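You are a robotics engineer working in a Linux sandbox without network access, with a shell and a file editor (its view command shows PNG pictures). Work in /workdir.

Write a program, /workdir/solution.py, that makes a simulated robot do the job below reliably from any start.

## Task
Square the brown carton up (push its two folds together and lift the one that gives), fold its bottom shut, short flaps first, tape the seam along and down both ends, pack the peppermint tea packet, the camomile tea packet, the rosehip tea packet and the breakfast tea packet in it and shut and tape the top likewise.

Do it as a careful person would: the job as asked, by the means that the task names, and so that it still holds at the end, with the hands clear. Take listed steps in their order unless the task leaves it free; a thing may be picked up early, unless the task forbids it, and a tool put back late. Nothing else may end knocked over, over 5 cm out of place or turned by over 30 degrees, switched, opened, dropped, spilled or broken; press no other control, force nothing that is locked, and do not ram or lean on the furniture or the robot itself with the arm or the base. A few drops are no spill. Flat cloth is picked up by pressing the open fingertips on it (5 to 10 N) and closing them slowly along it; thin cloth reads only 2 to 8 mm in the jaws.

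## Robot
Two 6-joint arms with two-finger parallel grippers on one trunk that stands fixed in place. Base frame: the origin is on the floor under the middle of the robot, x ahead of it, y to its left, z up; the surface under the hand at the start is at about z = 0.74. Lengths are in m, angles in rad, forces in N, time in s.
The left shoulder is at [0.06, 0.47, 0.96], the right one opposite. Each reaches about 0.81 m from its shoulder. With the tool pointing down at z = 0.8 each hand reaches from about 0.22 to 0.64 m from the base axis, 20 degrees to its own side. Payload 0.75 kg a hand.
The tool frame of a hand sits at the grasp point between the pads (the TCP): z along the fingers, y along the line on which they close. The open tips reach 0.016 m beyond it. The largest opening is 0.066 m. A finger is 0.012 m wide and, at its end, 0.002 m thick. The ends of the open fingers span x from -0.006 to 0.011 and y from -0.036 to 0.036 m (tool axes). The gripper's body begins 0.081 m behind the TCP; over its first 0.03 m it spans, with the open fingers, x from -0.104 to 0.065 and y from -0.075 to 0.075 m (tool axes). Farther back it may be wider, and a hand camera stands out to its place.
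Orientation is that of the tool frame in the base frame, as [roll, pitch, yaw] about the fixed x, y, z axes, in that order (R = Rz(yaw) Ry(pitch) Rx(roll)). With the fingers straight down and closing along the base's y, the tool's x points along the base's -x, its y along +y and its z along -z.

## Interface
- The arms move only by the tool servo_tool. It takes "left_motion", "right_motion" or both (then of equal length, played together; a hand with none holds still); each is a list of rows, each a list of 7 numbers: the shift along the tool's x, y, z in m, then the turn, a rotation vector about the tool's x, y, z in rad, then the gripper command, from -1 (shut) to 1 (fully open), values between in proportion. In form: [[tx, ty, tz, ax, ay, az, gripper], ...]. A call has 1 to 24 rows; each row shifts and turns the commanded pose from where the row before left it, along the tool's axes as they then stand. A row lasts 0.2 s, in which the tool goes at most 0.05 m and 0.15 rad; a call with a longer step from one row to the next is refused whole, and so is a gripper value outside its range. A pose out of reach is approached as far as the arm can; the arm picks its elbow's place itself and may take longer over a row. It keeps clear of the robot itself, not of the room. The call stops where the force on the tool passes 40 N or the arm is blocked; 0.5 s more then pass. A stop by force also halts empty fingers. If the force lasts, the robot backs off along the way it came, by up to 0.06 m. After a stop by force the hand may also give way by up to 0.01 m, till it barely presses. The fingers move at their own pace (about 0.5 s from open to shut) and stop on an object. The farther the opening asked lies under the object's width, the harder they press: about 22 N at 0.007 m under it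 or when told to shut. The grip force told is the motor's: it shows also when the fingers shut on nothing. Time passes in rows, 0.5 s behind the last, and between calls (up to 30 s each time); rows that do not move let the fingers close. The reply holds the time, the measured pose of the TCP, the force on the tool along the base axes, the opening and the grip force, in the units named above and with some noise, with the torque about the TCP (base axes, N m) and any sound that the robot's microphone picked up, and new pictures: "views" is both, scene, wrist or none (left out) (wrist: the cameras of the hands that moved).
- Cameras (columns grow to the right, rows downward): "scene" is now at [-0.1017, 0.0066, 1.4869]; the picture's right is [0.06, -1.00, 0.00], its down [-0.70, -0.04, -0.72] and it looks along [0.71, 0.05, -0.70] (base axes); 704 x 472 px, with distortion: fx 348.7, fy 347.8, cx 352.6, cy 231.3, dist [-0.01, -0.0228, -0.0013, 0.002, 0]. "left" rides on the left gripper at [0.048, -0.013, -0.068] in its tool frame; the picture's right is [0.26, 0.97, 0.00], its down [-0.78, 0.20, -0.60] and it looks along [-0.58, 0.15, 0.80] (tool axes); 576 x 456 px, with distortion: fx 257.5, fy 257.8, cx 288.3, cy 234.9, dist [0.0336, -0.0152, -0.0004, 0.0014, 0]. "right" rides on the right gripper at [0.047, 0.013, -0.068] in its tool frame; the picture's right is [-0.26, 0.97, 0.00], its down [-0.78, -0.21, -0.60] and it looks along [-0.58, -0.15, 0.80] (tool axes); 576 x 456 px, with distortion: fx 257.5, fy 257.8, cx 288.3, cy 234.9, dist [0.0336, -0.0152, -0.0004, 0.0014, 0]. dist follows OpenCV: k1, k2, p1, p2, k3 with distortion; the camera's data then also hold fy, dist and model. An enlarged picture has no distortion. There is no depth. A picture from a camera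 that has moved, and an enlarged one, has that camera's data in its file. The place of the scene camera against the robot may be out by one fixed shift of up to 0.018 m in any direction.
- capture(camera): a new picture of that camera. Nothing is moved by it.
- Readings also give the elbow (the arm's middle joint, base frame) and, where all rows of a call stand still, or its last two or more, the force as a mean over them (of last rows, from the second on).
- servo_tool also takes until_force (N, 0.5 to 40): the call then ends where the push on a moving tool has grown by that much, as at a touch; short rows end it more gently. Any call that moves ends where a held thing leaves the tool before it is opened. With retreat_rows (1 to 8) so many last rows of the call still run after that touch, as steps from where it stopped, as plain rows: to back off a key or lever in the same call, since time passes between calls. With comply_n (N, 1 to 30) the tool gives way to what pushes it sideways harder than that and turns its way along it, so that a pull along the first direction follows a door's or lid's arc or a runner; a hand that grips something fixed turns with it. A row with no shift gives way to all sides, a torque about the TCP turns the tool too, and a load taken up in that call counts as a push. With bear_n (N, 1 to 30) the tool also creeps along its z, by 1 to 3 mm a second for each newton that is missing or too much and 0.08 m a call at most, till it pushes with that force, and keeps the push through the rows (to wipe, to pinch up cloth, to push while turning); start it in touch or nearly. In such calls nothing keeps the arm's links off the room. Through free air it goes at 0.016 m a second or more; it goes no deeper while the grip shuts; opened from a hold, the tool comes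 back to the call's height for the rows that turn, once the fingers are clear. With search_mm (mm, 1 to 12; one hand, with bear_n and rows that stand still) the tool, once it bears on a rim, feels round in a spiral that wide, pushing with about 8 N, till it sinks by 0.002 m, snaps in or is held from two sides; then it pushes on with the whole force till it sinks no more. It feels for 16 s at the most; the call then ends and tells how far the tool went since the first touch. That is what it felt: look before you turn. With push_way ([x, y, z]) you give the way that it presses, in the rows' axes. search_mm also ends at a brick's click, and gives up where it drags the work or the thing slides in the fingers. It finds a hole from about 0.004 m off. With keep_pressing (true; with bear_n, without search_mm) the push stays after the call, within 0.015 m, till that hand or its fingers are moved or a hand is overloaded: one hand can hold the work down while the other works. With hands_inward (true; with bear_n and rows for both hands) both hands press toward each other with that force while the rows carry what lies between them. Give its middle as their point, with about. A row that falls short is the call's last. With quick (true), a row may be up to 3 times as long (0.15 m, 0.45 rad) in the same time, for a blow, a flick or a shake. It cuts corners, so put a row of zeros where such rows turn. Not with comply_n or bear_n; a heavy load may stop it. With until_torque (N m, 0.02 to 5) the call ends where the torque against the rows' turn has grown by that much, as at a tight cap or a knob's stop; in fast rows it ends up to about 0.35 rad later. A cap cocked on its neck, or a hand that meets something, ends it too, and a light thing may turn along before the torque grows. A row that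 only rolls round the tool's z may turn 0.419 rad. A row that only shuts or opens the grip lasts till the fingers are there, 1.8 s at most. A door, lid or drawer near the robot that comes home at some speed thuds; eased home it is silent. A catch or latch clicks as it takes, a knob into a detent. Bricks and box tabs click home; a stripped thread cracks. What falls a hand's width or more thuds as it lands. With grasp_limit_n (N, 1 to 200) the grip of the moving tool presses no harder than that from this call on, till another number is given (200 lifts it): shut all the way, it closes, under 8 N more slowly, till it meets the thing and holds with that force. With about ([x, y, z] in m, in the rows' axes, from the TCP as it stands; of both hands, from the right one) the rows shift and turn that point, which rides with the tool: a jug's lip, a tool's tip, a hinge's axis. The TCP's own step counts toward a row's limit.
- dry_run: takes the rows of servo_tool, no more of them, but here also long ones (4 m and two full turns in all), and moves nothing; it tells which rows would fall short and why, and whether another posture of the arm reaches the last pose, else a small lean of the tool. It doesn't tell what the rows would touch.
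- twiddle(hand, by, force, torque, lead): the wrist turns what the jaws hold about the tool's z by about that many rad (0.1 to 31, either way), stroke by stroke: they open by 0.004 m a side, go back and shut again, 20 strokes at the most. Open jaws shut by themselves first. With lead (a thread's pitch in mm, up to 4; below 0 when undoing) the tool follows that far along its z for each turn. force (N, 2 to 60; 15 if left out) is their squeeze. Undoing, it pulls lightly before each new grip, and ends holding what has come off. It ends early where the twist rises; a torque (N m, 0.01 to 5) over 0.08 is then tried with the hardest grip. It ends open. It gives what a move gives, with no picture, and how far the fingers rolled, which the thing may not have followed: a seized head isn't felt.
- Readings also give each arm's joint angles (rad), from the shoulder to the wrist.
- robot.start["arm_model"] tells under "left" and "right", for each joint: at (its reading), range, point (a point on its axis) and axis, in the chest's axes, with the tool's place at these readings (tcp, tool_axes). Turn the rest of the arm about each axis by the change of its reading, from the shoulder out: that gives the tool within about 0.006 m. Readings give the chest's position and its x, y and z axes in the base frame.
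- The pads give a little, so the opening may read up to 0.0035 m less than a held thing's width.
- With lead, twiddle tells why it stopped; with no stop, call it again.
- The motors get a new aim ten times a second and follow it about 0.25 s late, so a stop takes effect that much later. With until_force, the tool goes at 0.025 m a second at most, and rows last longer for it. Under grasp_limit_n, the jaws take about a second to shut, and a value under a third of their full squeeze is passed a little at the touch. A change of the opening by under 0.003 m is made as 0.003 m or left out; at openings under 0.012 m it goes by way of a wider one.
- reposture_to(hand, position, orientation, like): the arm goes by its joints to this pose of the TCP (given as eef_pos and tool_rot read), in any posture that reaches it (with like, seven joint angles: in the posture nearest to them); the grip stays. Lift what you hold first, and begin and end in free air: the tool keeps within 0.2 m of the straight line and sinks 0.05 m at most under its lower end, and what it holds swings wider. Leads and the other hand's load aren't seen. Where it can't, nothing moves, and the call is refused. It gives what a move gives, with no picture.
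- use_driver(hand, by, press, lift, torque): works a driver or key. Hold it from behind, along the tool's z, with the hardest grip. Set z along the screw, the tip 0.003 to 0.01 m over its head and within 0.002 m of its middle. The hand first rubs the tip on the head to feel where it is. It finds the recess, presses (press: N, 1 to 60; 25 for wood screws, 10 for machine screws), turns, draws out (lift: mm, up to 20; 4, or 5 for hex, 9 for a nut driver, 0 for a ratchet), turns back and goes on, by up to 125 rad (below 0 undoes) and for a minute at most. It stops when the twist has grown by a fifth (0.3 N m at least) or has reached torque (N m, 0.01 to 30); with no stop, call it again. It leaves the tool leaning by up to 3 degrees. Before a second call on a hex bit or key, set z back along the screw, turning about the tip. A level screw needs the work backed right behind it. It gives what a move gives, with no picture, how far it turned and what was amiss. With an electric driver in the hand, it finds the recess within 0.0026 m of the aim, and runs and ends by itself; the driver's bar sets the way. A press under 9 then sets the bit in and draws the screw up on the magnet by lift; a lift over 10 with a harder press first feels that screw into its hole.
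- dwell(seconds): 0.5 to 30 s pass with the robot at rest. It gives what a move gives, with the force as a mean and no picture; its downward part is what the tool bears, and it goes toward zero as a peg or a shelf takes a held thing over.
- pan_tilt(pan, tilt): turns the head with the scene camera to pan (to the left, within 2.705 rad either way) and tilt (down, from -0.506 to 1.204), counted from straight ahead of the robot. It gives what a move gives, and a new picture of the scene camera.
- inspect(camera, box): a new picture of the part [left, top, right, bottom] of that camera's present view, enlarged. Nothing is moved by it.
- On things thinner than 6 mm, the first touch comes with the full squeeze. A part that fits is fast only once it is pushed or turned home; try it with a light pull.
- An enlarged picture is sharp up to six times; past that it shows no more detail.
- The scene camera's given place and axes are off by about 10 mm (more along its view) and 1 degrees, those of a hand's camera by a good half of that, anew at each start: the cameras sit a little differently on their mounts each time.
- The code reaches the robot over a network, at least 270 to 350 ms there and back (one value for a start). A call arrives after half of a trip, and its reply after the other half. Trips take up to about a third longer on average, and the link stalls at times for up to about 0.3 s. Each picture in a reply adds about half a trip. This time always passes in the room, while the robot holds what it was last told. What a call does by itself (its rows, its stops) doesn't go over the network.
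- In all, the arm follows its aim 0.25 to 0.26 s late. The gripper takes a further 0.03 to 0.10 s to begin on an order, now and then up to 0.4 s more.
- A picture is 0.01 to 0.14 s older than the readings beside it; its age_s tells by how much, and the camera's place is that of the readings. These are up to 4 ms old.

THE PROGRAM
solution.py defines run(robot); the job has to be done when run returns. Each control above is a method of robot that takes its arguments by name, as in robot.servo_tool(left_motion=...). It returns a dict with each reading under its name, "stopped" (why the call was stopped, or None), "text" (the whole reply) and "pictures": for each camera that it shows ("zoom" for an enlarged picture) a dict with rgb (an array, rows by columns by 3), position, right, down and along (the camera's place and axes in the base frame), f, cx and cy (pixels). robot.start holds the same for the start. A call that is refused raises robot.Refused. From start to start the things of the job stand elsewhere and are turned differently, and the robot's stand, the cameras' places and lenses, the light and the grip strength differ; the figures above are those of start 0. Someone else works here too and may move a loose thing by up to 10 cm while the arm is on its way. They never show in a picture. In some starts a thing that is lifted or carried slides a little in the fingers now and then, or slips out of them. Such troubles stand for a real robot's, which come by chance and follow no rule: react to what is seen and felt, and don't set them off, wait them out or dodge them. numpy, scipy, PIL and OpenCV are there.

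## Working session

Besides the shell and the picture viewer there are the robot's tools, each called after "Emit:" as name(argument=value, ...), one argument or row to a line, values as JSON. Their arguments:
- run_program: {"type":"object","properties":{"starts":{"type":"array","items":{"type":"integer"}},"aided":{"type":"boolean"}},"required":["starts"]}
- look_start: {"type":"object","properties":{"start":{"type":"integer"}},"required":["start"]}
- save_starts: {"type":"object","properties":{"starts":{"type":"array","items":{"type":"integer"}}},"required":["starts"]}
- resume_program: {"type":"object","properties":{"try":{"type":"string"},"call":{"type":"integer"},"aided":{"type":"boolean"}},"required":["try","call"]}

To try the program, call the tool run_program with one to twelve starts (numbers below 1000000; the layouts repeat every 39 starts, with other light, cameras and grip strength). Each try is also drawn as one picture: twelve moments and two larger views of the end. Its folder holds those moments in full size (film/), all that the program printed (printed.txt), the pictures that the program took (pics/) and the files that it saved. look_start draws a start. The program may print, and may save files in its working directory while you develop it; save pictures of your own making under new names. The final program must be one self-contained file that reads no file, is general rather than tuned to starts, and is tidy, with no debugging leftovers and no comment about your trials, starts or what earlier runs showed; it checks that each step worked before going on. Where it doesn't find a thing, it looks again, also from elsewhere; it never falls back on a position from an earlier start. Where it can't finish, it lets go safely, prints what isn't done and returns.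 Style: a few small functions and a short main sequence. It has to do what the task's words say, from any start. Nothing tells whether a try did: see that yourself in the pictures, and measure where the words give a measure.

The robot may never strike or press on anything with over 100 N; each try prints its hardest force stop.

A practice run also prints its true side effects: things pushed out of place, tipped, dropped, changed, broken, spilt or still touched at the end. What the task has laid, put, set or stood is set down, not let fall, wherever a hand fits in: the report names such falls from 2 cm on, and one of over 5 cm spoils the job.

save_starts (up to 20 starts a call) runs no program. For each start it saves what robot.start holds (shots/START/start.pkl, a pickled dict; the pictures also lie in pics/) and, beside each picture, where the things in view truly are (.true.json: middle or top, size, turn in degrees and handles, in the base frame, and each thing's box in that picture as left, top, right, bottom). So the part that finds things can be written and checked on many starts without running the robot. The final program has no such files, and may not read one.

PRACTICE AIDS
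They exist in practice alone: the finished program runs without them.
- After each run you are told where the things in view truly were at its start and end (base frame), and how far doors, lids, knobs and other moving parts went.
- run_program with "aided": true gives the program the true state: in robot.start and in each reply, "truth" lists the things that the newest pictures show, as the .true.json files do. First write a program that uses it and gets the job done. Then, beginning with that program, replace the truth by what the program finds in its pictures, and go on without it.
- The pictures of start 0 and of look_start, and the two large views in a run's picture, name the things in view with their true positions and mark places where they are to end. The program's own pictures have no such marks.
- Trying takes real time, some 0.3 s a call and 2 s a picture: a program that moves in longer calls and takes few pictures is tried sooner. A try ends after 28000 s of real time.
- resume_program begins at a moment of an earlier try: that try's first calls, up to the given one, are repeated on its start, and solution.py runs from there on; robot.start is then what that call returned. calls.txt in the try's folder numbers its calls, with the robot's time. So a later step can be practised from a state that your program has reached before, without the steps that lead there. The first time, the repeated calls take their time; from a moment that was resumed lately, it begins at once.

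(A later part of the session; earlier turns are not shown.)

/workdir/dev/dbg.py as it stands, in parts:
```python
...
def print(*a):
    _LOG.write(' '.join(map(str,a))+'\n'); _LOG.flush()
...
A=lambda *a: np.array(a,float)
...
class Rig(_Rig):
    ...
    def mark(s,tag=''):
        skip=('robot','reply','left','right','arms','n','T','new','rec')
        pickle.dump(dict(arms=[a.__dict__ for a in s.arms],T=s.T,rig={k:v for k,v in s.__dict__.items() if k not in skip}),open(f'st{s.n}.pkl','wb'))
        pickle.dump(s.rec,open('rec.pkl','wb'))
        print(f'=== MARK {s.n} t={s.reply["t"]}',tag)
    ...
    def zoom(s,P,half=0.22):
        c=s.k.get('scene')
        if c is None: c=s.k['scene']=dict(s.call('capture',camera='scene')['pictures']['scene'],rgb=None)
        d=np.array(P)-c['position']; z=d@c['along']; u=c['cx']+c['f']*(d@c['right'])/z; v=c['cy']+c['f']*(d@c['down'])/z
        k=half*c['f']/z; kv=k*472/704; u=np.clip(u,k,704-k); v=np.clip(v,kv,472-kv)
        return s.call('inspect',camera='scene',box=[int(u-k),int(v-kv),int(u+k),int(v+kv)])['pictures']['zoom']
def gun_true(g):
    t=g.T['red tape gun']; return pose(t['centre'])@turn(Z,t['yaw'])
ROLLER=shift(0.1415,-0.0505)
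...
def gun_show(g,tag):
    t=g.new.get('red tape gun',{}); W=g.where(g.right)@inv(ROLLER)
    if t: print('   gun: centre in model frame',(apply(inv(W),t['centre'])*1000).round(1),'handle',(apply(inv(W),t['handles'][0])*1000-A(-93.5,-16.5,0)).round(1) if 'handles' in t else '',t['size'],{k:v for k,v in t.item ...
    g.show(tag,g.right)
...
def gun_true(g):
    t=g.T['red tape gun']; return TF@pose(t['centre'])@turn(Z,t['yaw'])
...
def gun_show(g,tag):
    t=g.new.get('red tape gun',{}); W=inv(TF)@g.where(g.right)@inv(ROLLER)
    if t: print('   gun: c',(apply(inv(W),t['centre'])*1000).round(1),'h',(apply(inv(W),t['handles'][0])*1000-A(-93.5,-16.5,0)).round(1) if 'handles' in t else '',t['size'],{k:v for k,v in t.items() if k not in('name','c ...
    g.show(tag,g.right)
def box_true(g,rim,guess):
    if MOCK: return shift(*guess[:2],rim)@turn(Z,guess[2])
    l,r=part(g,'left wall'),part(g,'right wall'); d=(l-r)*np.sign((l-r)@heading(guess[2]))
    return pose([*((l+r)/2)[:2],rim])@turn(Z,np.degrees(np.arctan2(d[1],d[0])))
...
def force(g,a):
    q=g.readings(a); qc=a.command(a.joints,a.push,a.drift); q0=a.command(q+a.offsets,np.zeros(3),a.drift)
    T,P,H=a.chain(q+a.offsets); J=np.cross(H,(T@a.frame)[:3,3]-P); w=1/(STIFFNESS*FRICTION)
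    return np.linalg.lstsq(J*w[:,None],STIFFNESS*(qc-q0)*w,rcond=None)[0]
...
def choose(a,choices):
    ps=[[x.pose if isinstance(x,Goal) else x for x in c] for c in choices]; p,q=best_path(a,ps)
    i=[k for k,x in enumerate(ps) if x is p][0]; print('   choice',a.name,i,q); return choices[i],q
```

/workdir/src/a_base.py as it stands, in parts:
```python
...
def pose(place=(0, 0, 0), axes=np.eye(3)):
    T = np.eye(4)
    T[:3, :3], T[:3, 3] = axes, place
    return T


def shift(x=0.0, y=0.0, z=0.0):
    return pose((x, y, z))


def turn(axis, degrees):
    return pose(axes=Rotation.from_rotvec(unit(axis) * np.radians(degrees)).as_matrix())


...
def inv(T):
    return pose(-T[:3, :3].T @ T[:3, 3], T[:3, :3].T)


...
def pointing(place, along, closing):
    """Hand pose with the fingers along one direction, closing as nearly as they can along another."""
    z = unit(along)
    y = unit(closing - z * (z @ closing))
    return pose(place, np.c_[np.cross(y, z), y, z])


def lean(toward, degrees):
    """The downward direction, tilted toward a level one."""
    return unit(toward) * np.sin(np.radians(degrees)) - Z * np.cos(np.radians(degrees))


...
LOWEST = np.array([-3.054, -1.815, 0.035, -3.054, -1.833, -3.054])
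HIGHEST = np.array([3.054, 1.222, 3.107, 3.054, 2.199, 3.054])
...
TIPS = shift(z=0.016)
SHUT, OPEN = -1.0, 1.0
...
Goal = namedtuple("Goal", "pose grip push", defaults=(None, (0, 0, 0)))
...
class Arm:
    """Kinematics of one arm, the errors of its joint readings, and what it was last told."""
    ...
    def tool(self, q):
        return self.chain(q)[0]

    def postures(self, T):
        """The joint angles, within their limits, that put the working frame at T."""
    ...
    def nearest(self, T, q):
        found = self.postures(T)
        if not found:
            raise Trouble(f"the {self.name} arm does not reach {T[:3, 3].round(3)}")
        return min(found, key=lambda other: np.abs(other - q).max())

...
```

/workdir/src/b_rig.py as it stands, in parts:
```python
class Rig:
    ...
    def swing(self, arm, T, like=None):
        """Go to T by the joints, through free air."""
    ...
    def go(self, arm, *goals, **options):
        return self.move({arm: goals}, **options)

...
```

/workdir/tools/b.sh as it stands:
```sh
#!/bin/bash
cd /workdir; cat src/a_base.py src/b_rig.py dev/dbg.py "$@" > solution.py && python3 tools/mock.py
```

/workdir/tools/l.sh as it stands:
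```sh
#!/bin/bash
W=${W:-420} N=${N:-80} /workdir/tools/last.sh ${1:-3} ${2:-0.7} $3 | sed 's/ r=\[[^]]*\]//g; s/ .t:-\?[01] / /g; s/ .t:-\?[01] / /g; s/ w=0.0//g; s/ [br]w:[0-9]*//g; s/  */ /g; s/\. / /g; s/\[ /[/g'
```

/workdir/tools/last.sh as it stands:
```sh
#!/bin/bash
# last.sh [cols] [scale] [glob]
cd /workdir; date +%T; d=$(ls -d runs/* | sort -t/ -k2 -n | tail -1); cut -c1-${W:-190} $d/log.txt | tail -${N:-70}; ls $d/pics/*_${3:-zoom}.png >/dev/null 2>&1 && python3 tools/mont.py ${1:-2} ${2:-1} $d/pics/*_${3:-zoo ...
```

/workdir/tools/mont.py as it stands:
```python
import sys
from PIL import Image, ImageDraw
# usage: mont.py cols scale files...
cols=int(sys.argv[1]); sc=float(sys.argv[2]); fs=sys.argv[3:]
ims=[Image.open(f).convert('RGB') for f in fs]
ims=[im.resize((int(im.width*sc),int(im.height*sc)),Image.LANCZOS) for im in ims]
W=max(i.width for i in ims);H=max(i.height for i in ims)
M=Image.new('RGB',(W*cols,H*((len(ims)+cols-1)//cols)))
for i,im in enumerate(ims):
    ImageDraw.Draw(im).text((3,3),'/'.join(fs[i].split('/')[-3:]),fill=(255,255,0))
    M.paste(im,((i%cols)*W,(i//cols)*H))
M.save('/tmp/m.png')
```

```bash
cd /workdir && tools/l.sh 3 0.55
```

```text
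03:01:19
[72] slid box [0.417, 0.012, 0.864] 153.0 90 bb:-2 fb:-2 lb:96 lw:87 rb:98 | l [324 -19 905.] e=[-0.6 0.2 -3.2] F=[-0.6, -1.2, 5.0] | r [370 -80 897.] e=[-0.8 -0.1 -1.3] F=[5.1, 5.0, 1.0] w=64.8
[73] left up box [0.417, 0.012, 0.864] 153.0 90 bb:-2 fb:-2 lb:96 lw:87 rb:98 | l [324 -19 920.] e=[-0 0.1 -2.6] F=[-0.4, 0.2, -3.7] | r [370 -80 897.] e=[-0.8 -0.1 -1.3] F=[3.9, 3.8, 2.2] w=64.8
[74] left off box [0.417, 0.012, 0.864] 153.0 90 bb:-2 fb:-2 lb:96 lw:87 rb:98 | r [370 -80 897.] e=[-0.8 -0.1 -1.3] F=[4.2, 3.6, 2.2] w=64.8
=== MARK 75 t=153.8 
 choice left 1 [0.586 0.484 1.4 1.273 1.34 -0.254]
[77] tilt box [0.417, 0.012, 0.864] 153.0 90 bb:-2 fb:32 lb:96 lw:87 rb:98 | l [351 -14 979.] e=[-1.4 0.2 0.4] F=[-4.0, 4.7, 8.1] | r [370 -81 897.] e=[-1 -0.7 -0.6] F=[3.6, 3.9, 1.8] w=64.8
[80] right off box [0.417, 0.009, 0.864] 153.0 90 bb:-2 bt:3 fb:41 lb:88 lw:87 rb:83 | l [346 -26 972.] e=[-0.8 -0.2 3.7] F=[-5.2, 4.3, 7.8]
=== MARK 80 t=165.5 
 choice right 1 [0.569 -0.03 2.149 -1.324 -0.536 -0.494]
[83] second box [0.416, 0.011, 0.864] 152.0 90 bb:79 bt:2 fb:43 lb:89 lw:90 rb:89 | r [441 -56 928.] e=[2.8 -1.7 1.8] F=[-0.7, -1.0, 4.7]
[84] out box [0.416, 0.011, 0.864] 152.0 90 bb:39 bt:2 fb:43 lb:86 lw:90 rb:86 | r [422 -90 1006.] e=[0.7 -0.1 -3.8] F=[-1.0, 0.5, -3.0]
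[85] face box [0.417, 0.012, 0.864] 152.0 90 bb:90 fb:44 lb:90 lw:90 rb:90 | r [420 -94 917.] e=[0.6 -0.6 1.7] F=[0.6, -1.7, 9.9]
[86] first box [0.417, 0.013, 0.864] 152.0 90 bb:90 fb:88 lb:90 lw:90 rb:90 | l [336 -46 915.] e=[-1.4 -0.7 0.1] F=[3.6, -1.9, 15.0]
[88] right off box [0.416, 0.011, 0.864] 152.0 90 bb:90 bt:2 fb:89 lb:90 lw:90 rb:90 | l [336 -47 915.] e=[-1.8 -1.4 0.3] F=[1.6, -0.7, 13.6]
=== MARK 89 t=187.3 
```

View /tmp/m.png

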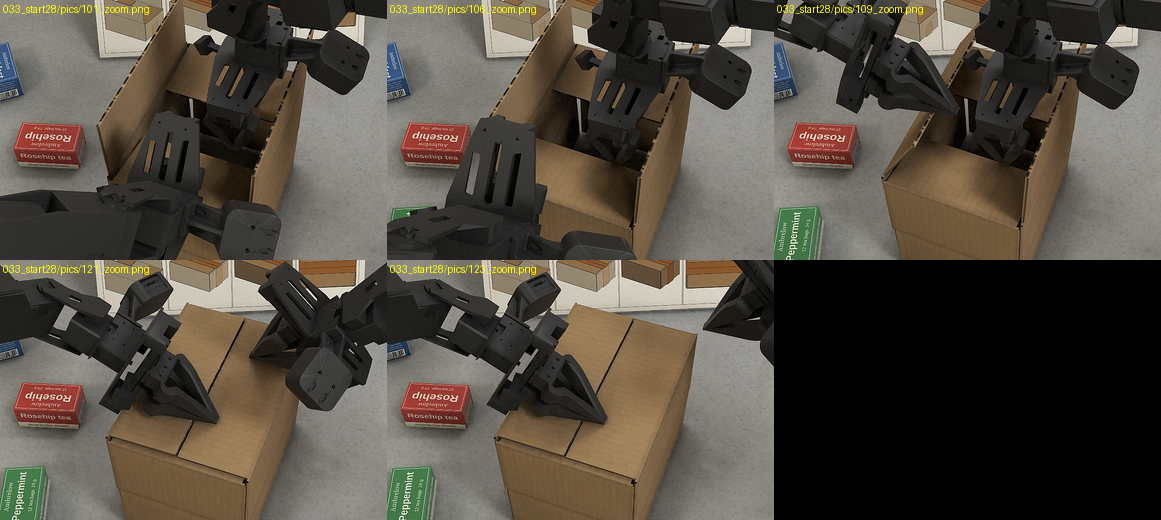

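```bash
cd /workdir
cat >> dev/hlib.py <<'E'
def gp(B,x,z,t): return B@turn(Z,180)@pose((x,0,z),np.c_[-Z,-X,Y])@turn(Z,t)
E
cat > dev/h4.py <<'E'
@guarded
def run(robot):
    g=Rig(robot,('033_start28',89)); L,R=g.arms; S=(0.38,-0.057,-28)
    B=box_true(g,0.9138,S); d=-B[:3,0]
    g.T['red tape gun']={'centre':[0.576,-0.466,0.769],'yaw':10}
    G=gun_true(g); H=pointing([-0.034,-0.0165,-0.022],lean(X,35),-Y); T=G@H
    p,q=choose(R,[[shift(z=0.15)@T,T]])
    g.go(R,shift(0,-0.12,0.03)@R.goal); g.swing(R,p[0],q); g.go(R,Goal(shift(z=0.08)@T,0.3)); g.go(R,T,speed=0.06); gun_show(g,'at')
    g.go(R,Goal(T,SHUT),rest=3); gun_show(g,'shut'); g.zoom(G[:3,3])
    R.frame=TIPS@inv(H)@ROLLER; R.load=(4.4,A(-0.115,0.05,0))
    g.go(R,shift(z=0.12)@R.goal,shift(-0.08,0,0.2)@R.goal,speed=0.08); gun_show(g,'lifted')
    p,q=choose(R,[[gp(B,-.16,0.03,-5),gp(B,-.125,-.05,-5),gp(B,-.125,.012,-5),gp(B,0.05,.012,10),gp(B,.125,.012,55),gp(B,.125,-.05,55)]]); print(R.joints)
    g.go(R,shift(-0.03,-0.2,0)@p[0]); print(R.joints); g.go(R,p[0],gp(B,-0.145,-0.045,-5),speed=0.1); gun_show(g,'upright'); print(R.joints); g.zoom(B[:3,3],0.3); g.mark()
    g.go(R,Goal(gp(B,-0.1253,-0.045,-5),push=d*4),speed=0.03); gun_show(g,f'press {force(g,R).round(1)}')
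    g.go(R,Goal(gp(B,-0.1253,-0.005,-5),push=d*4+Z*2),speed=0.03); gun_show(g,f'up {force(g,R).round(1)}'); g.mark()
    g.go(R,*[Goal(gp(B,-0.1113-0.014*np.cos(a),-0.002+0.014*np.sin(a),-5),push=d*(4*np.cos(a)+2*np.sin(a))+Z*(2*np.cos(a)-6*np.sin(a))) for a in np.radians((0,30,60,90))],speed=0.03); gun_show(g,f'over {force(g,R).round(1)}')
    g.go(R,Goal(gp(B,-0.03,0.012,0),push=d*2-Z*7),speed=0.03,views='both'); gun_show(g,f'along {force(g,R).round(1)}'); g.zoom(B[:3,3],0.15); g.call('capture',camera='left'); g.mark()
E
tools/b.sh dev/hlib.py dev/h4.py;  grep -v box /tmp/mock/log.txt
```

```text
line [406, 422] move {'r_leaflet': -66}
(R.joints); g.go(R,p[0],gp(B,-0.145,-0.045,-5),speed=0.1); gun_show(g,'upright'); print(R.joints); g.zoom(B[:3,3],0.3); g.mark()
  File "/workdir/solution.py", line 210, in go
    return self.move({arm: goals}, **options)
  File "/workdir/tools/mock.py", line 35, in mv
    cur.clear(); r=_mv(s,paths,**k); report(s,'move'); return r
  File "/workdir/solution.py", line 332, in move
    r=_Rig.move(s,paths,**k)
  File "/workdir/solution.py", line 215, in move
    states = {arm: joint_path(arm, goals) for arm, goals in samples.items()}
  File "/workdir/tools/mock.py", line 20, in joint_path
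    r=_jp(a,goals); cur[a]=[(q,g.grip) for (q,_),g in zip(r,goals)]; return r
  File "/workdir/solution.py", line 273, in joint_path
    raise Trouble(f"the {arm.name} wrist would have to flip over at {goal.pose[:3, 3].round(3)}")
Trouble: the right wrist would have to flip over at [ 0.641 -0.463  0.966]

   choice right 0 [-0.086  0.235  1.914  0.392  0.429  2.55 ]
   choice right 0 [ 0.374  0.415  1.06   0.74   1.009 -0.852]
[-0.109 -0.084  2.141  0.351  0.522  2.583]
TROUBLE the right wrist would have to flip over at [ 0.641 -0.463  0.966]
```

```bash
cd /workdir && cat >> dev/hlib.py <<'E'
def sweep(g,a,T,like,**k):
    q=a.nearest(T,like); n=int(np.abs(q-a.joints).max()/0.1)+2
    g.go(a,*[a.tool(v)@a.frame for v in np.linspace(a.joints,q,n)[1:]],**k)
E
sed -i 's/g.go(R,shift(-0.03,-0.2,0)@p\[0\]); print/sweep(g,R,shift(-0.03,-0.2,0)@p[0],q); print/' dev/h4.py; tools/b.sh dev/hlib.py dev/h4.py;  grep -v box /tmp/mock/log.txt
```

```text
line [406, 425] move {'r_leaflet': -66}
line [406, 427, 414] move {'r_leaflet': -53}
line [406, 427] move {'r_leaflet': -14}
line [406, 428] move {'r_leaflet': -3}
line [406, 429] move {'r_leaflet': 10}
line [406, 430] move {'r_leaflet': 10}
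line [406, 431] move {'arms': 45}
mock ok
   choice right 0 [-0.086  0.235  1.914  0.392  0.429  2.55 ]
   choice right 0 [ 0.374  0.415  1.06   0.74   1.009 -0.852]
[-0.109 -0.084  2.141  0.351  0.522  2.583]
[-0.065  0.18   1.409  0.935  1.265 -1.266]
[ 0.398  0.389  1.352  0.879  0.807 -1.075]
=== MARK 100 t=28 
=== MARK 102 t=33 
=== MARK 106 t=41 
```

Emit:
resume_program(
  try="033_start28",
  call=89,
  aided=true,
)

```text
start 28: the program ran to its end; ended at 229 s after 17 calls; force stops 0; side effects: tea carton back bottom is still touched; tape gun is still touched; tea carton is still touched; tea carton front bottom is still touched; picture: runs/034_start28/film.png
truly, at the start (base frame, m): brown carton middle [0.438, -0.094, 0.742], turned -89.0 degrees; peppermint tea packet middle [0.347, 0.184, 0.759], turned -4.0 degrees; brown carton inside top [0.396, -0.094, 0.818], turned -89.0 degrees; camomile tea packet middle [0.47, 0.312, 0.759], turned -43.0 degrees; rosehip tea packet middle [0.492, 0.157, 0.759], turned 72.0 degrees; breakfast tea packet middle [0.655, 0.24, 0.759], turned -165.0 degrees; brown carton left bottom flap middle [0.355, -0.06, 0.748], turned to 0.0 degrees (shut 90.0, open 0.0); brown carton front bottom flap middle [0.352, -0.095, 0.742], turned to 0.0 degrees (shut 90.0, open 0.0); brown carton left wall middle [0.438, -0.058, 0.748], turned to 2.0 degrees (shut 90.0, open 0.0); brown carton back bottom flap middle [0.355, -0.245, 0.751], turned to 0.0 degrees (shut 90.0, open 0.0); brown carton back wall middle [0.442, -0.243, 0.751], turned to 178.0 degrees (shut 90.0, open 0.0); brown carton left top flap middle [0.52, -0.057, 0.748], turned to 0.0 degrees (shut 90.0, open 0.0); brown carton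 front top flap middle [0.525, -0.092, 0.742], turned to 0.0 degrees (shut 90.0, open 0.0); brown carton back top flap middle [0.528, -0.242, 0.751], turned to 0.0 degrees (shut 90.0, open 0.0)
truly, at the end (base frame, m): brown carton middle [0.414, 0.011, 0.865], turned 152.0 degrees; peppermint tea packet middle [0.347, 0.184, 0.759], turned -4.0 degrees; brown carton inside top [0.378, -0.057, 0.907], turned 152.0 degrees; camomile tea packet middle [0.47, 0.312, 0.759], turned -43.0 degrees; rosehip tea packet middle [0.5, 0.158, 0.759], turned 79.0 degrees; breakfast tea packet middle [0.655, 0.24, 0.759], turned -165.0 degrees; brown carton right bottom flap middle [0.312, -0.023, 0.908], turned to 90.0 degrees (shut 90.0, open 0.0); brown carton back bottom flap middle [0.36, -0.092, 0.912], turned to 90.3 degrees (shut 90.0, open 0.0); brown carton front bottom flap middle [0.396, -0.023, 0.914], turned to 88.7 degrees (shut 90.0, open 0.0); red tape gun middle [0.495, -0.116, 1.05], turned -9.0 degrees; brown carton right wall middle [0.279, -0.006, 0.864], turned to 90.0 degrees (shut 90.0, open 0.0); brown carton back wall middle [0.342, -0.126, 0.864], turned to 90.1 degrees (shut 90.0, open 0.0); brown carton left bottom flap middle [0.443, -0.092, 0.909], turned to 90.0 degrees (shut 90.0, open 0.0); brown carton right top flap middle [0.28, -0.006, 0.781], turned to -0.0 degrees (shut 90.0, open 0.0); brown carton back top flap middle [0.344, -0.124, 0.778], turned to 2.9 degrees (shut 90.0, open 0.0); brown carton left wall middle [0.477, -0.109, 0.865], turned to 90.0 degrees (shut 90.0, open 0.0)
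truly, parts that move: brown carton left bottom flap turns from 90 (shut) to 0 (open) degrees: 0 at the start, 0 to 97.3 on the way, 90 at the end; brown carton front bottom flap turns from 90 (shut) to 0 (open) degrees: 0 at the start, -1.5 to 88.7 on the way, 88.7 at the end; brown carton left wall turns from 90 (shut) to 0 (open) degrees: 2 at the start, 2 to 90 on the way, 90 at the end; brown carton back bottom flap turns from 90 (shut) to 0 (open) degrees: 0 at the start, -1.5 to 90.3 on the way, 90.3 at the end; brown carton back wall turns from 90 (shut) to 0 (open) degrees: 178 at the start, 90.1 to 178 on the way, 90.1 at the end; brown carton left top flap turns from 90 (shut) to 0 (open) degrees: 0 at the start, 0 to 0 on the way, 0 at the end; brown carton front top flap turns from 90 (shut) to 0 (open) degrees: 0 at the start, -0.9 to 1.3 on the way, 0 at the end; brown carton back top flap turns from 90 (shut) to 0 (open) degrees: 0 at the start, 0 to 2.9 on the way, 2.9 at the end
```

```bash
cd /workdir && tools/l.sh 3 0.55; d=$(ls -d runs/* | tail -1); python3 tools/mont.py 3 0.6 $(ls $d/pics/*.png | grep -v scene | tail -5)
```

```text
03:04:30
 choice right 0 [-0.086 0.235 1.914 0.392 0.429 2.55 ]
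 gun: c [181 -68.8 2.1] h [198 -35.2 -51.4] [0.307, 0.125, 0.058] {} []
[93] at box [0.416, 0.011, 0.864] 152.0 90 bb:90 bt:2 fb:89 lb:90 lw:90 rb:90 | r [560 -481 748.] e=[0.8 -1.9 1.2] F=[-3.5, 0.7, 3.0] w=42.5
 gun: c [181.7 -68.3 1.2] h [198.4 -33.9 -52.3] [0.307, 0.125, 0.058] {} []
[94] shut box [0.416, 0.011, 0.864] 152.0 90 bb:90 bt:2 fb:89 lb:90 lw:90 rb:90 | r [560 -480 747.] e=[0.6 -1.4 0 ] F=[-5.1, 0.2, 2.7] w=21.8
 gun: c [4.4 2.1 -9.3] h [7.8 2.7 13.5] [0.307, 0.125, 0.058] {} []
[96] lifted box [0.416, 0.011, 0.864] 152.0 90 bb:90 bt:2 fb:89 lb:90 lw:90 rb:90 | r [661 -480 969.] e=[3 -1.7 -0.1] F=[6.7, -1.6, -4.6] w=21.8
 choice right 0 [0.383 0.477 0.961 0.734 1.048 -0.836]
[-0.109 -0.084 2.141 0.351 0.522 2.583]
[-0.042 0.218 1.357 0.932 1.275 -1.255]
 gun: c [8.2 -2.6 -12.7] h [11.1 -3.8 10.7] [0.307, 0.125, 0.058] {} []
[99] upright box [0.416, 0.011, 0.864] 152.0 90 bb:90 bt:2 fb:89 lb:90 lw:90 rb:90 | r [514 -117 867.] e=[-0.5 -1.1 -2.2] F=[9.3, 2.2, -2.1] w=21.8
[0.406 0.438 1.275 0.866 0.838 -1.059]
=== MARK 100 t=216.8 
 gun: c [8.5 -1.3 -13.1] h [13 -5.6 9.6] [0.307, 0.125, 0.058] {} []
[101] press [-1.8 4.1 -5.7] box [0.416, 0.011, 0.864] 152.0 90 bb:90 bt:2 fb:89 lb:90 lw:90 rb:90 | r [494 -105 867.] e=[-2.9 2.3 -1.5] F=[12.2, 0.7, -3.5] w=22.2
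 gun: c [8.4 0.4 -12.9] h [12.6 -7.6 10.1] [0.307, 0.125, 0.058] {} []
[102] up [-1.2 3.6 -3.2] box [0.416, 0.011, 0.864] 152.0 90 bb:90 bt:2 fb:89 lb:90 lw:90 rb:90 | r [490 -100 911.] e=[-7.2 7.1 2 ] F=[4.1, -2.7, -8.3] w=22.6
=== MARK 102 t=221.0 
 gun: c [8 -0.3 -13.1] h [12.2 -8.4 10.2] [0.307, 0.125, 0.058] {} []
[103] over [-0.8 2.8 -6.7] box [0.416, 0.011, 0.864] 152.0 90 bb:90 bt:2 fb:89 lb:90 lw:90 rb:90 | r [485 -108 910.] e=[0.4 -7 -15.9] F=[12.8, 2.6, -1.8] w=22.6
 [104] >> ['heard: rip']
 gun: c [4.6 10.7 -13.3] h [13.5 -13 4.4] [0.307, 0.125, 0.058] {} []
[104] along [-1.3 10.5 -18.4] box [0.414, 0.011, 0.864] 152.0 90 bb:90 bt:3 fb:89 lb:90 lw:90 rb:90 | r [445 -97 911.] e=[33.1 -33 -15.1] F=[17.2, 0.1, -3.1] w=28.1
=== MARK 106 t=227.7 
```

View /tmp/m.png

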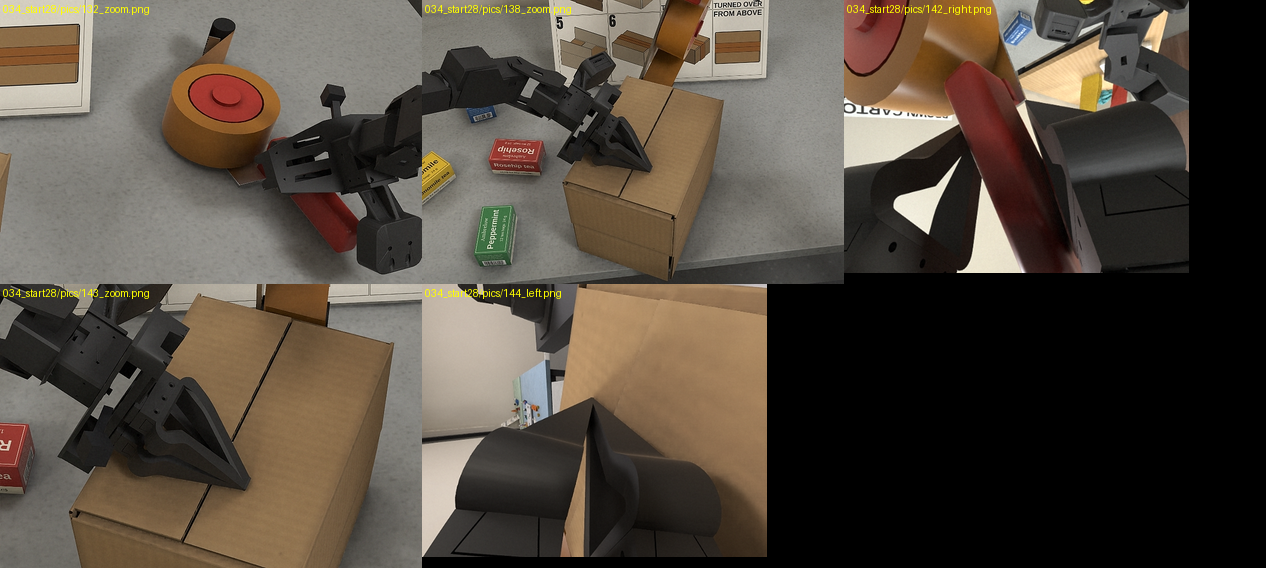

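```bash
cd /workdir
cat > dev/scan2.py <<'E'
__name__='x'; exec(open('dev/scan1.py').read())
a=Arm('right',-1); a.frame=TIPS@inv(pointing([-0.034,-0.0165,-0.022],lean(X,37),Y))@ROLLER
LOWEST[[3,5]]=-9; HIGHEST[[3,5]]=9
for h in (135,152,170):
  B=shift(.38,-.057,.914)@turn(Z,h); print(h)
  for t in (-50,-25,-5,15,35,55):
    print(f'{t:4d}',*[' '.join(f'{v:5.0f}' for v in np.degrees(p[0][3:]))+' |' if (p:=a.postures(gp(B,x,z,t))) else ' '*18+'|' for x,z in ((-.125,-.05),(-.125,.012),(0,.012),(.125,.012),(.125,-.05),(.125,-.12),(.18,.012))])
E
python3 dev/scan2.py
```

```text
135
 -50    77    63   126 |    73    66   135 |    81    52   130 |    91    36   127 |   105    38   109 |   118    42    92 |    97    29   125 |
 -25    63    45   125 |    54    51   137 |    50    36   148 |    28    23   177 |    50    14   154 |   107    11    96 |    11    21  -162 |
  -5    39    28   137 |    29    38   149 |     5    31  -179 |   -22    35  -146 |   -31    25  -136 |   -54    16  -111 |   -29    40  -136 |
  15   -22    20  -173 |   -14    31   179 |   -36    40  -152 |   -44    54  -139 |   -52    46  -128 |   -62    39  -114 |   -45    60  -137 |
  35   -70    34  -134 |   -56    39  -152 |   -59    54  -143 |   -58    70  -144 |   -62    64  -134 |   -67    59  -123 |   -57    78  -150 |
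  55   -89    52  -125 |   -80    53  -139 |   -74    67  -143 |   -69    82  -155 |   -71    78  -145 |   -73    75  -136 |                   |
152
 -50    67    82   148 |                   |    71    69   137 |    79    55   130 |    86    54   118 |    93    54   106 |    83    49   129 |
 -25    57    63   128 |    53    70   139 |    55    54   136 |    52    39   144 |    65    33   128 |    84    30   105 |    47    33   152 |
  -5    47    45   121 |    41    53   132 |    33    40   144 |    12    32   172 |    18    20   165 |    42     9   140 |    -2    31  -172 |
  15    28    24   127 |    20    34   137 |    -7    30   170 |   -33    37  -157 |   -44    28  -144 |   -67    21  -119 |   -39    43  -148 |
  35   -58    13  -157 |   -32    22   176 |   -54    35  -155 |   -59    51  -144 |   -68    46  -131 |   -80    43  -114 |   -59    58  -142 |
  55  -108    34  -117 |   -90    32  -137 |   -82    49  -138 |   -75    64  -141 |   -80    62  -130 |   -86    61  -118 |   -73    70  -144 |
170
 -50                   |                   |                   |    71    74   133 |    73    72   124 |    77    69   114 |    73    69   129 |
 -25                   |                   |    55    74   133 |    57    59   129 |    64    54   118 |    72    49   104 |    58    53   130 |
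  -5    48    65   118 |    44    75   129 |    45    57   123 |    40    43   133 |    50    35   120 |    68    28    99 |    34    38   142 |
  15    46    40   101 |    38    48   112 |    30    36   124 |     3    29   157 |     6    17   155 |    27     4   133 |   -13    30   177 |
  35    53    13    80 |    29    22   105 |   -18    17   160 |   -54    31  -156 |   -74    26  -133 |  -104    26  -100 |   -59    39  -148 |
  55  -156    18   -81 |  -124     9  -114 |   -97    28  -132 |   -86    47  -134 |   -97    48  -118 |  -108    51  -100 |   -82    55  -134 |
```

```bash
cd /workdir && cat > dev/h4.py <<'E'
@guarded
def run(robot):
    g=Rig(robot,('033_start28',89)); L,R=g.arms; S=(0.38,-0.057,-28)
    B=box_true(g,0.9138,S); d=-B[:3,0]; g.k['B']=B
    g.T['red tape gun']={'centre':[0.576,-0.466,0.769],'yaw':10}
    G=gun_true(g); H=pointing([-0.034,-0.0165,-0.022],lean(X,35),Y); T=G@H
    p,q=choose(R,[[shift(z=0.15)@T,T]])
    g.go(R,shift(0,-0.12,0.03)@R.goal); g.swing(R,p[0],q); g.go(R,Goal(shift(z=0.08)@T,0.3)); g.go(R,T,speed=0.06)
    g.go(R,Goal(T,SHUT),rest=3); H=pointing([-0.037,-0.0165,-0.021],lean(X,37),Y)
    R.frame=TIPS@inv(H)@ROLLER; R.load=(4.4,A(-0.115,0.05,0))
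    g.go(R,shift(z=0.12)@R.goal,shift(-0.08,0,0.2)@R.goal,speed=0.08); gun_show(g,'lifted')
    p,q=choose(R,[[gp(B,-.15,0.0,-5),gp(B,-.125,-.05,-5),gp(B,-.125,.012,-5),gp(B,0.05,.012,-5)]]); print(R.joints)
    sweep(g,R,shift(-0.0,-0.2,0)@p[0],q); print(R.joints); g.go(R,p[0],gp(B,-0.145,-0.045,-5),speed=0.1); gun_show(g,'upright'); print(R.joints); g.mark()
    g.go(R,Goal(gp(B,-0.1253,-0.045,-5),push=d*3),speed=0.03,views='wrist'); gun_show(g,f'press {force(g,R).round(1)}')
    g.go(R,Goal(gp(B,-0.1253,-0.002,-5),push=d*3+Z*2),speed=0.03,views='wrist'); gun_show(g,f'up {force(g,R).round(1)}'); g.mark()
    g.go(R,Goal(gp(B,-0.122,0.012,-5),push=d*2+Z*3),speed=0.03); g.go(R,Goal(gp(B,-0.105,0.014,-5),push=d*2),speed=0.03,views='wrist'); gun_show(g,f'over {force(g,R).round(1)}')
    g.go(R,Goal(gp(B,-0.095,0.012,-5),push=d*2-Z*6),Goal(gp(B,-0.03,0.012,-5),push=d*2-Z*6),speed=0.03,views='wrist'); gun_show(g,f'along {force(g,R).round(1)}'); g.zoom(B[:3,3],0.15); g.call('capture',camera='left'); g.mark()
E
tools/b.sh dev/hlib.py dev/h4.py | grep -v leaflet;  grep -v box /tmp/mock/log.txt
cat > tools/p.sh <<'E'
#!/bin/bash
# p.sh n cols scale : log + montage of the last n non-scene pictures
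cd /workdir; tools/l.sh; d=$(ls -d runs/* | tail -1); python3 tools/mont.py ${2:-3} ${3:-0.6} $(ls $d/pics/*.png | grep -v scene | tail -$1)
E
chmod +x tools/p.sh
```

```text
line [406, 431] move {'arms': 45}
mock ok
   choice right 0 [-0.086  0.235  1.914  0.392  0.429 -0.592]
   choice right 0 [0.393 0.397 1.159 0.734 0.959 2.26 ]
[-0.109 -0.084  2.141  0.351  0.522 -0.559]
[-0.045  0.264  1.36   0.906  1.238  1.87 ]
[0.401 0.396 1.312 0.813 0.845 2.133]
=== MARK 98 t=23 
=== MARK 100 t=28 
=== MARK 105 t=36 
```

Emit:
resume_program(
  try="033_start28",
  call=89,
  aided=true,
)

```text
start 28: the program ran to its end; ended at 225 s after 16 calls; force stops 0; side effects: tea carton back bottom is still touched; tape gun is still touched; picture: runs/035_start28/film.png
truly, at the start (base frame, m): brown carton middle [0.438, -0.094, 0.742], turned -89.0 degrees; peppermint tea packet middle [0.347, 0.184, 0.759], turned -4.0 degrees; brown carton inside top [0.396, -0.094, 0.818], turned -89.0 degrees; camomile tea packet middle [0.47, 0.312, 0.759], turned -43.0 degrees; rosehip tea packet middle [0.492, 0.157, 0.759], turned 72.0 degrees; breakfast tea packet middle [0.655, 0.24, 0.759], turned -165.0 degrees; brown carton left bottom flap middle [0.355, -0.06, 0.748], turned to 0.0 degrees (shut 90.0, open 0.0); brown carton front bottom flap middle [0.352, -0.095, 0.742], turned to 0.0 degrees (shut 90.0, open 0.0); brown carton left wall middle [0.438, -0.058, 0.748], turned to 2.0 degrees (shut 90.0, open 0.0); brown carton back bottom flap middle [0.355, -0.245, 0.751], turned to 0.0 degrees (shut 90.0, open 0.0); brown carton back wall middle [0.442, -0.243, 0.751], turned to 178.0 degrees (shut 90.0, open 0.0); brown carton left top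 flap middle [0.52, -0.057, 0.748], turned to 0.0 degrees (shut 90.0, open 0.0); brown carton front top flap middle [0.525, -0.092, 0.742], turned to 0.0 degrees (shut 90.0, open 0.0); brown carton back top flap middle [0.528, -0.242, 0.751], turned to 0.0 degrees (shut 90.0, open 0.0)
truly, at the end (base frame, m): brown carton middle [0.416, 0.011, 0.864], turned 152.0 degrees; peppermint tea packet middle [0.347, 0.184, 0.759], turned -4.0 degrees; brown carton inside top [0.381, -0.057, 0.906], turned 152.0 degrees; camomile tea packet middle [0.47, 0.312, 0.759], turned -43.0 degrees; rosehip tea packet middle [0.5, 0.158, 0.759], turned 79.0 degrees; breakfast tea packet middle [0.655, 0.24, 0.759], turned -165.0 degrees; brown carton right bottom flap middle [0.315, -0.023, 0.908], turned to 90.0 degrees (shut 90.0, open 0.0); brown carton back bottom flap middle [0.362, -0.091, 0.912], turned to 90.3 degrees (shut 90.0, open 0.0); brown carton front bottom flap middle [0.398, -0.023, 0.912], turned to 90.2 degrees (shut 90.0, open 0.0); red tape gun middle [0.457, -0.092, 1.063], turned 151.0 degrees; brown carton right wall middle [0.281, -0.005, 0.864], turned to 89.9 degrees (shut 90.0, open 0.0); brown carton back wall middle [0.345, -0.125, 0.864], turned to 90.1 degrees (shut 90.0, open 0.0); brown carton left bottom flap middle [0.446, -0.091, 0.908], turned to 90.0 degrees (shut 90.0, open 0.0); brown carton right top flap middle [0.282, -0.005, 0.781], turned to -0.0 degrees (shut 90.0, open 0.0); brown carton back top flap middle [0.345, -0.124, 0.778], turned to 1.9 degrees (shut 90.0, open 0.0); brown carton left wall middle [0.479, -0.109, 0.864], turned to 89.9 degrees (shut 90.0, open 0.0)
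truly, parts that move: brown carton left bottom flap turns from 90 (shut) to 0 (open) degrees: 0 at the start, 0 to 90 on the way, 90 at the end; brown carton front bottom flap turns from 90 (shut) to 0 (open) degrees: 0 at the start, 0 to 90.2 on the way, 90.2 at the end; brown carton left wall turns from 90 (shut) to 0 (open) degrees: 2 at the start, 2 to 89.9 on the way, 89.9 at the end; brown carton back bottom flap turns from 90 (shut) to 0 (open) degrees: 0 at the start, 0 to 90.3 on the way, 90.3 at the end; brown carton back wall turns from 90 (shut) to 0 (open) degrees: 178 at the start, 90.1 to 178 on the way, 90.1 at the end; brown carton left top flap turns from 90 (shut) to 0 (open) degrees: 0 at the start, 0 to 0 on the way, 0 at the end; brown carton front top flap turns from 90 (shut) to 0 (open) degrees: 0 at the start, -0.1 to 0 on the way, -0.1 at the end; brown carton back top flap turns from 90 (shut) to 0 (open) degrees: 0 at the start, 0 to 2.1 on the way, 1.9 at the end
```

```bash
cd /workdir && tools/p.sh 6
```

```text
03:07:28
 choice right 0 [-0.086 0.235 1.914 0.392 0.429 -0.592]
 gun: c [-2 3 2.5] h [-1.8 2.3 0.3] [0.307, 0.125, 0.058] {} []
[95] lifted box [0.416, 0.011, 0.864] 152.0 90 bb:90 bt:2 fb:89 lb:90 lw:90 rb:90 | r [664 -479 962.] e=[2.7 -2.1 -0.2] F=[5.7, -0.8, -5.1] w=21.8
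 choice right 0 [0.402 0.453 1.07 0.728 0.995 2.272]
[-0.109 -0.084 2.141 0.351 0.522 -0.559]
[-0.024 0.302 1.304 0.902 1.252 1.882]
 gun: c [3.3 -1.6 -0.4] h [2.9 -3.3 -1.9] [0.307, 0.125, 0.058] {} []
[98] upright box [0.416, 0.011, 0.864] 152.0 90 bb:90 bt:2 fb:89 lb:90 lw:90 rb:90 | r [517 -115 878.] e=[2.1 0.7 9.1] F=[1.1, 0.0, -2.3] w=21.8
[0.41 0.445 1.233 0.803 0.877 2.146]
=== MARK 98 t=213.2 
 gun: c [2.1 -2.3 -1.7] h [2.2 -5.1 -2.9] [0.307, 0.125, 0.058] {} []
[99] press [-3.3 1.5 -5.2] box [0.416, 0.011, 0.864] 152.0 90 bb:90 bt:2 fb:89 lb:90 lw:90 rb:90 | r [497 -106 866.] e=[-0.6 1 -2.7] F=[12.2, 2.1, -2.8] w=21.8
 gun: c [1.7 -0.7 -1.3] h [3.3 -6.8 -2.4] [0.307, 0.125, 0.058] {} []
[100] up [-1.9 1.7 -2.3] box [0.416, 0.011, 0.864] 152.0 90 bb:90 bt:2 fb:89 lb:90 lw:90 rb:90 | r [493 -101 913.] e=[-4.1 5.9 0.8] F=[3.5, -2.6, -8.1] w=22.2
=== MARK 100 t=217.4 
 [101] >> ['heard: rip']
 gun: c [4.4 -2.4 -2.8] h [4.7 -6.4 -2.6] [0.307, 0.125, 0.058] {} []
[102] over [-0.1 0.2 -2.6] box [0.416, 0.011, 0.864] 152.0 90 bb:90 bt:2 fb:89 lb:90 lw:90 rb:90 | r [470 -85 933.] e=[-9.5 13.1 5.3] F=[9.6, 4.4, 1.0] w=21.8
 [103] >> ['heard: rip, rip']
 gun: c [3.2 -1.3 -2.7] h [4.2 -4.6 -2.7] [0.307, 0.125, 0.058] {} []
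[103] along [0.1 1.7 -7.8] box [0.416, 0.011, 0.864] 152.0 90 bb:90 bt:2 fb:90 lb:90 lw:90 rb:90 | r [405 -58 931.] e=[-7 6.4 4.9] F=[6.8, 3.0, 4.7] w=21.8
=== MARK 105 t=223.9 
```

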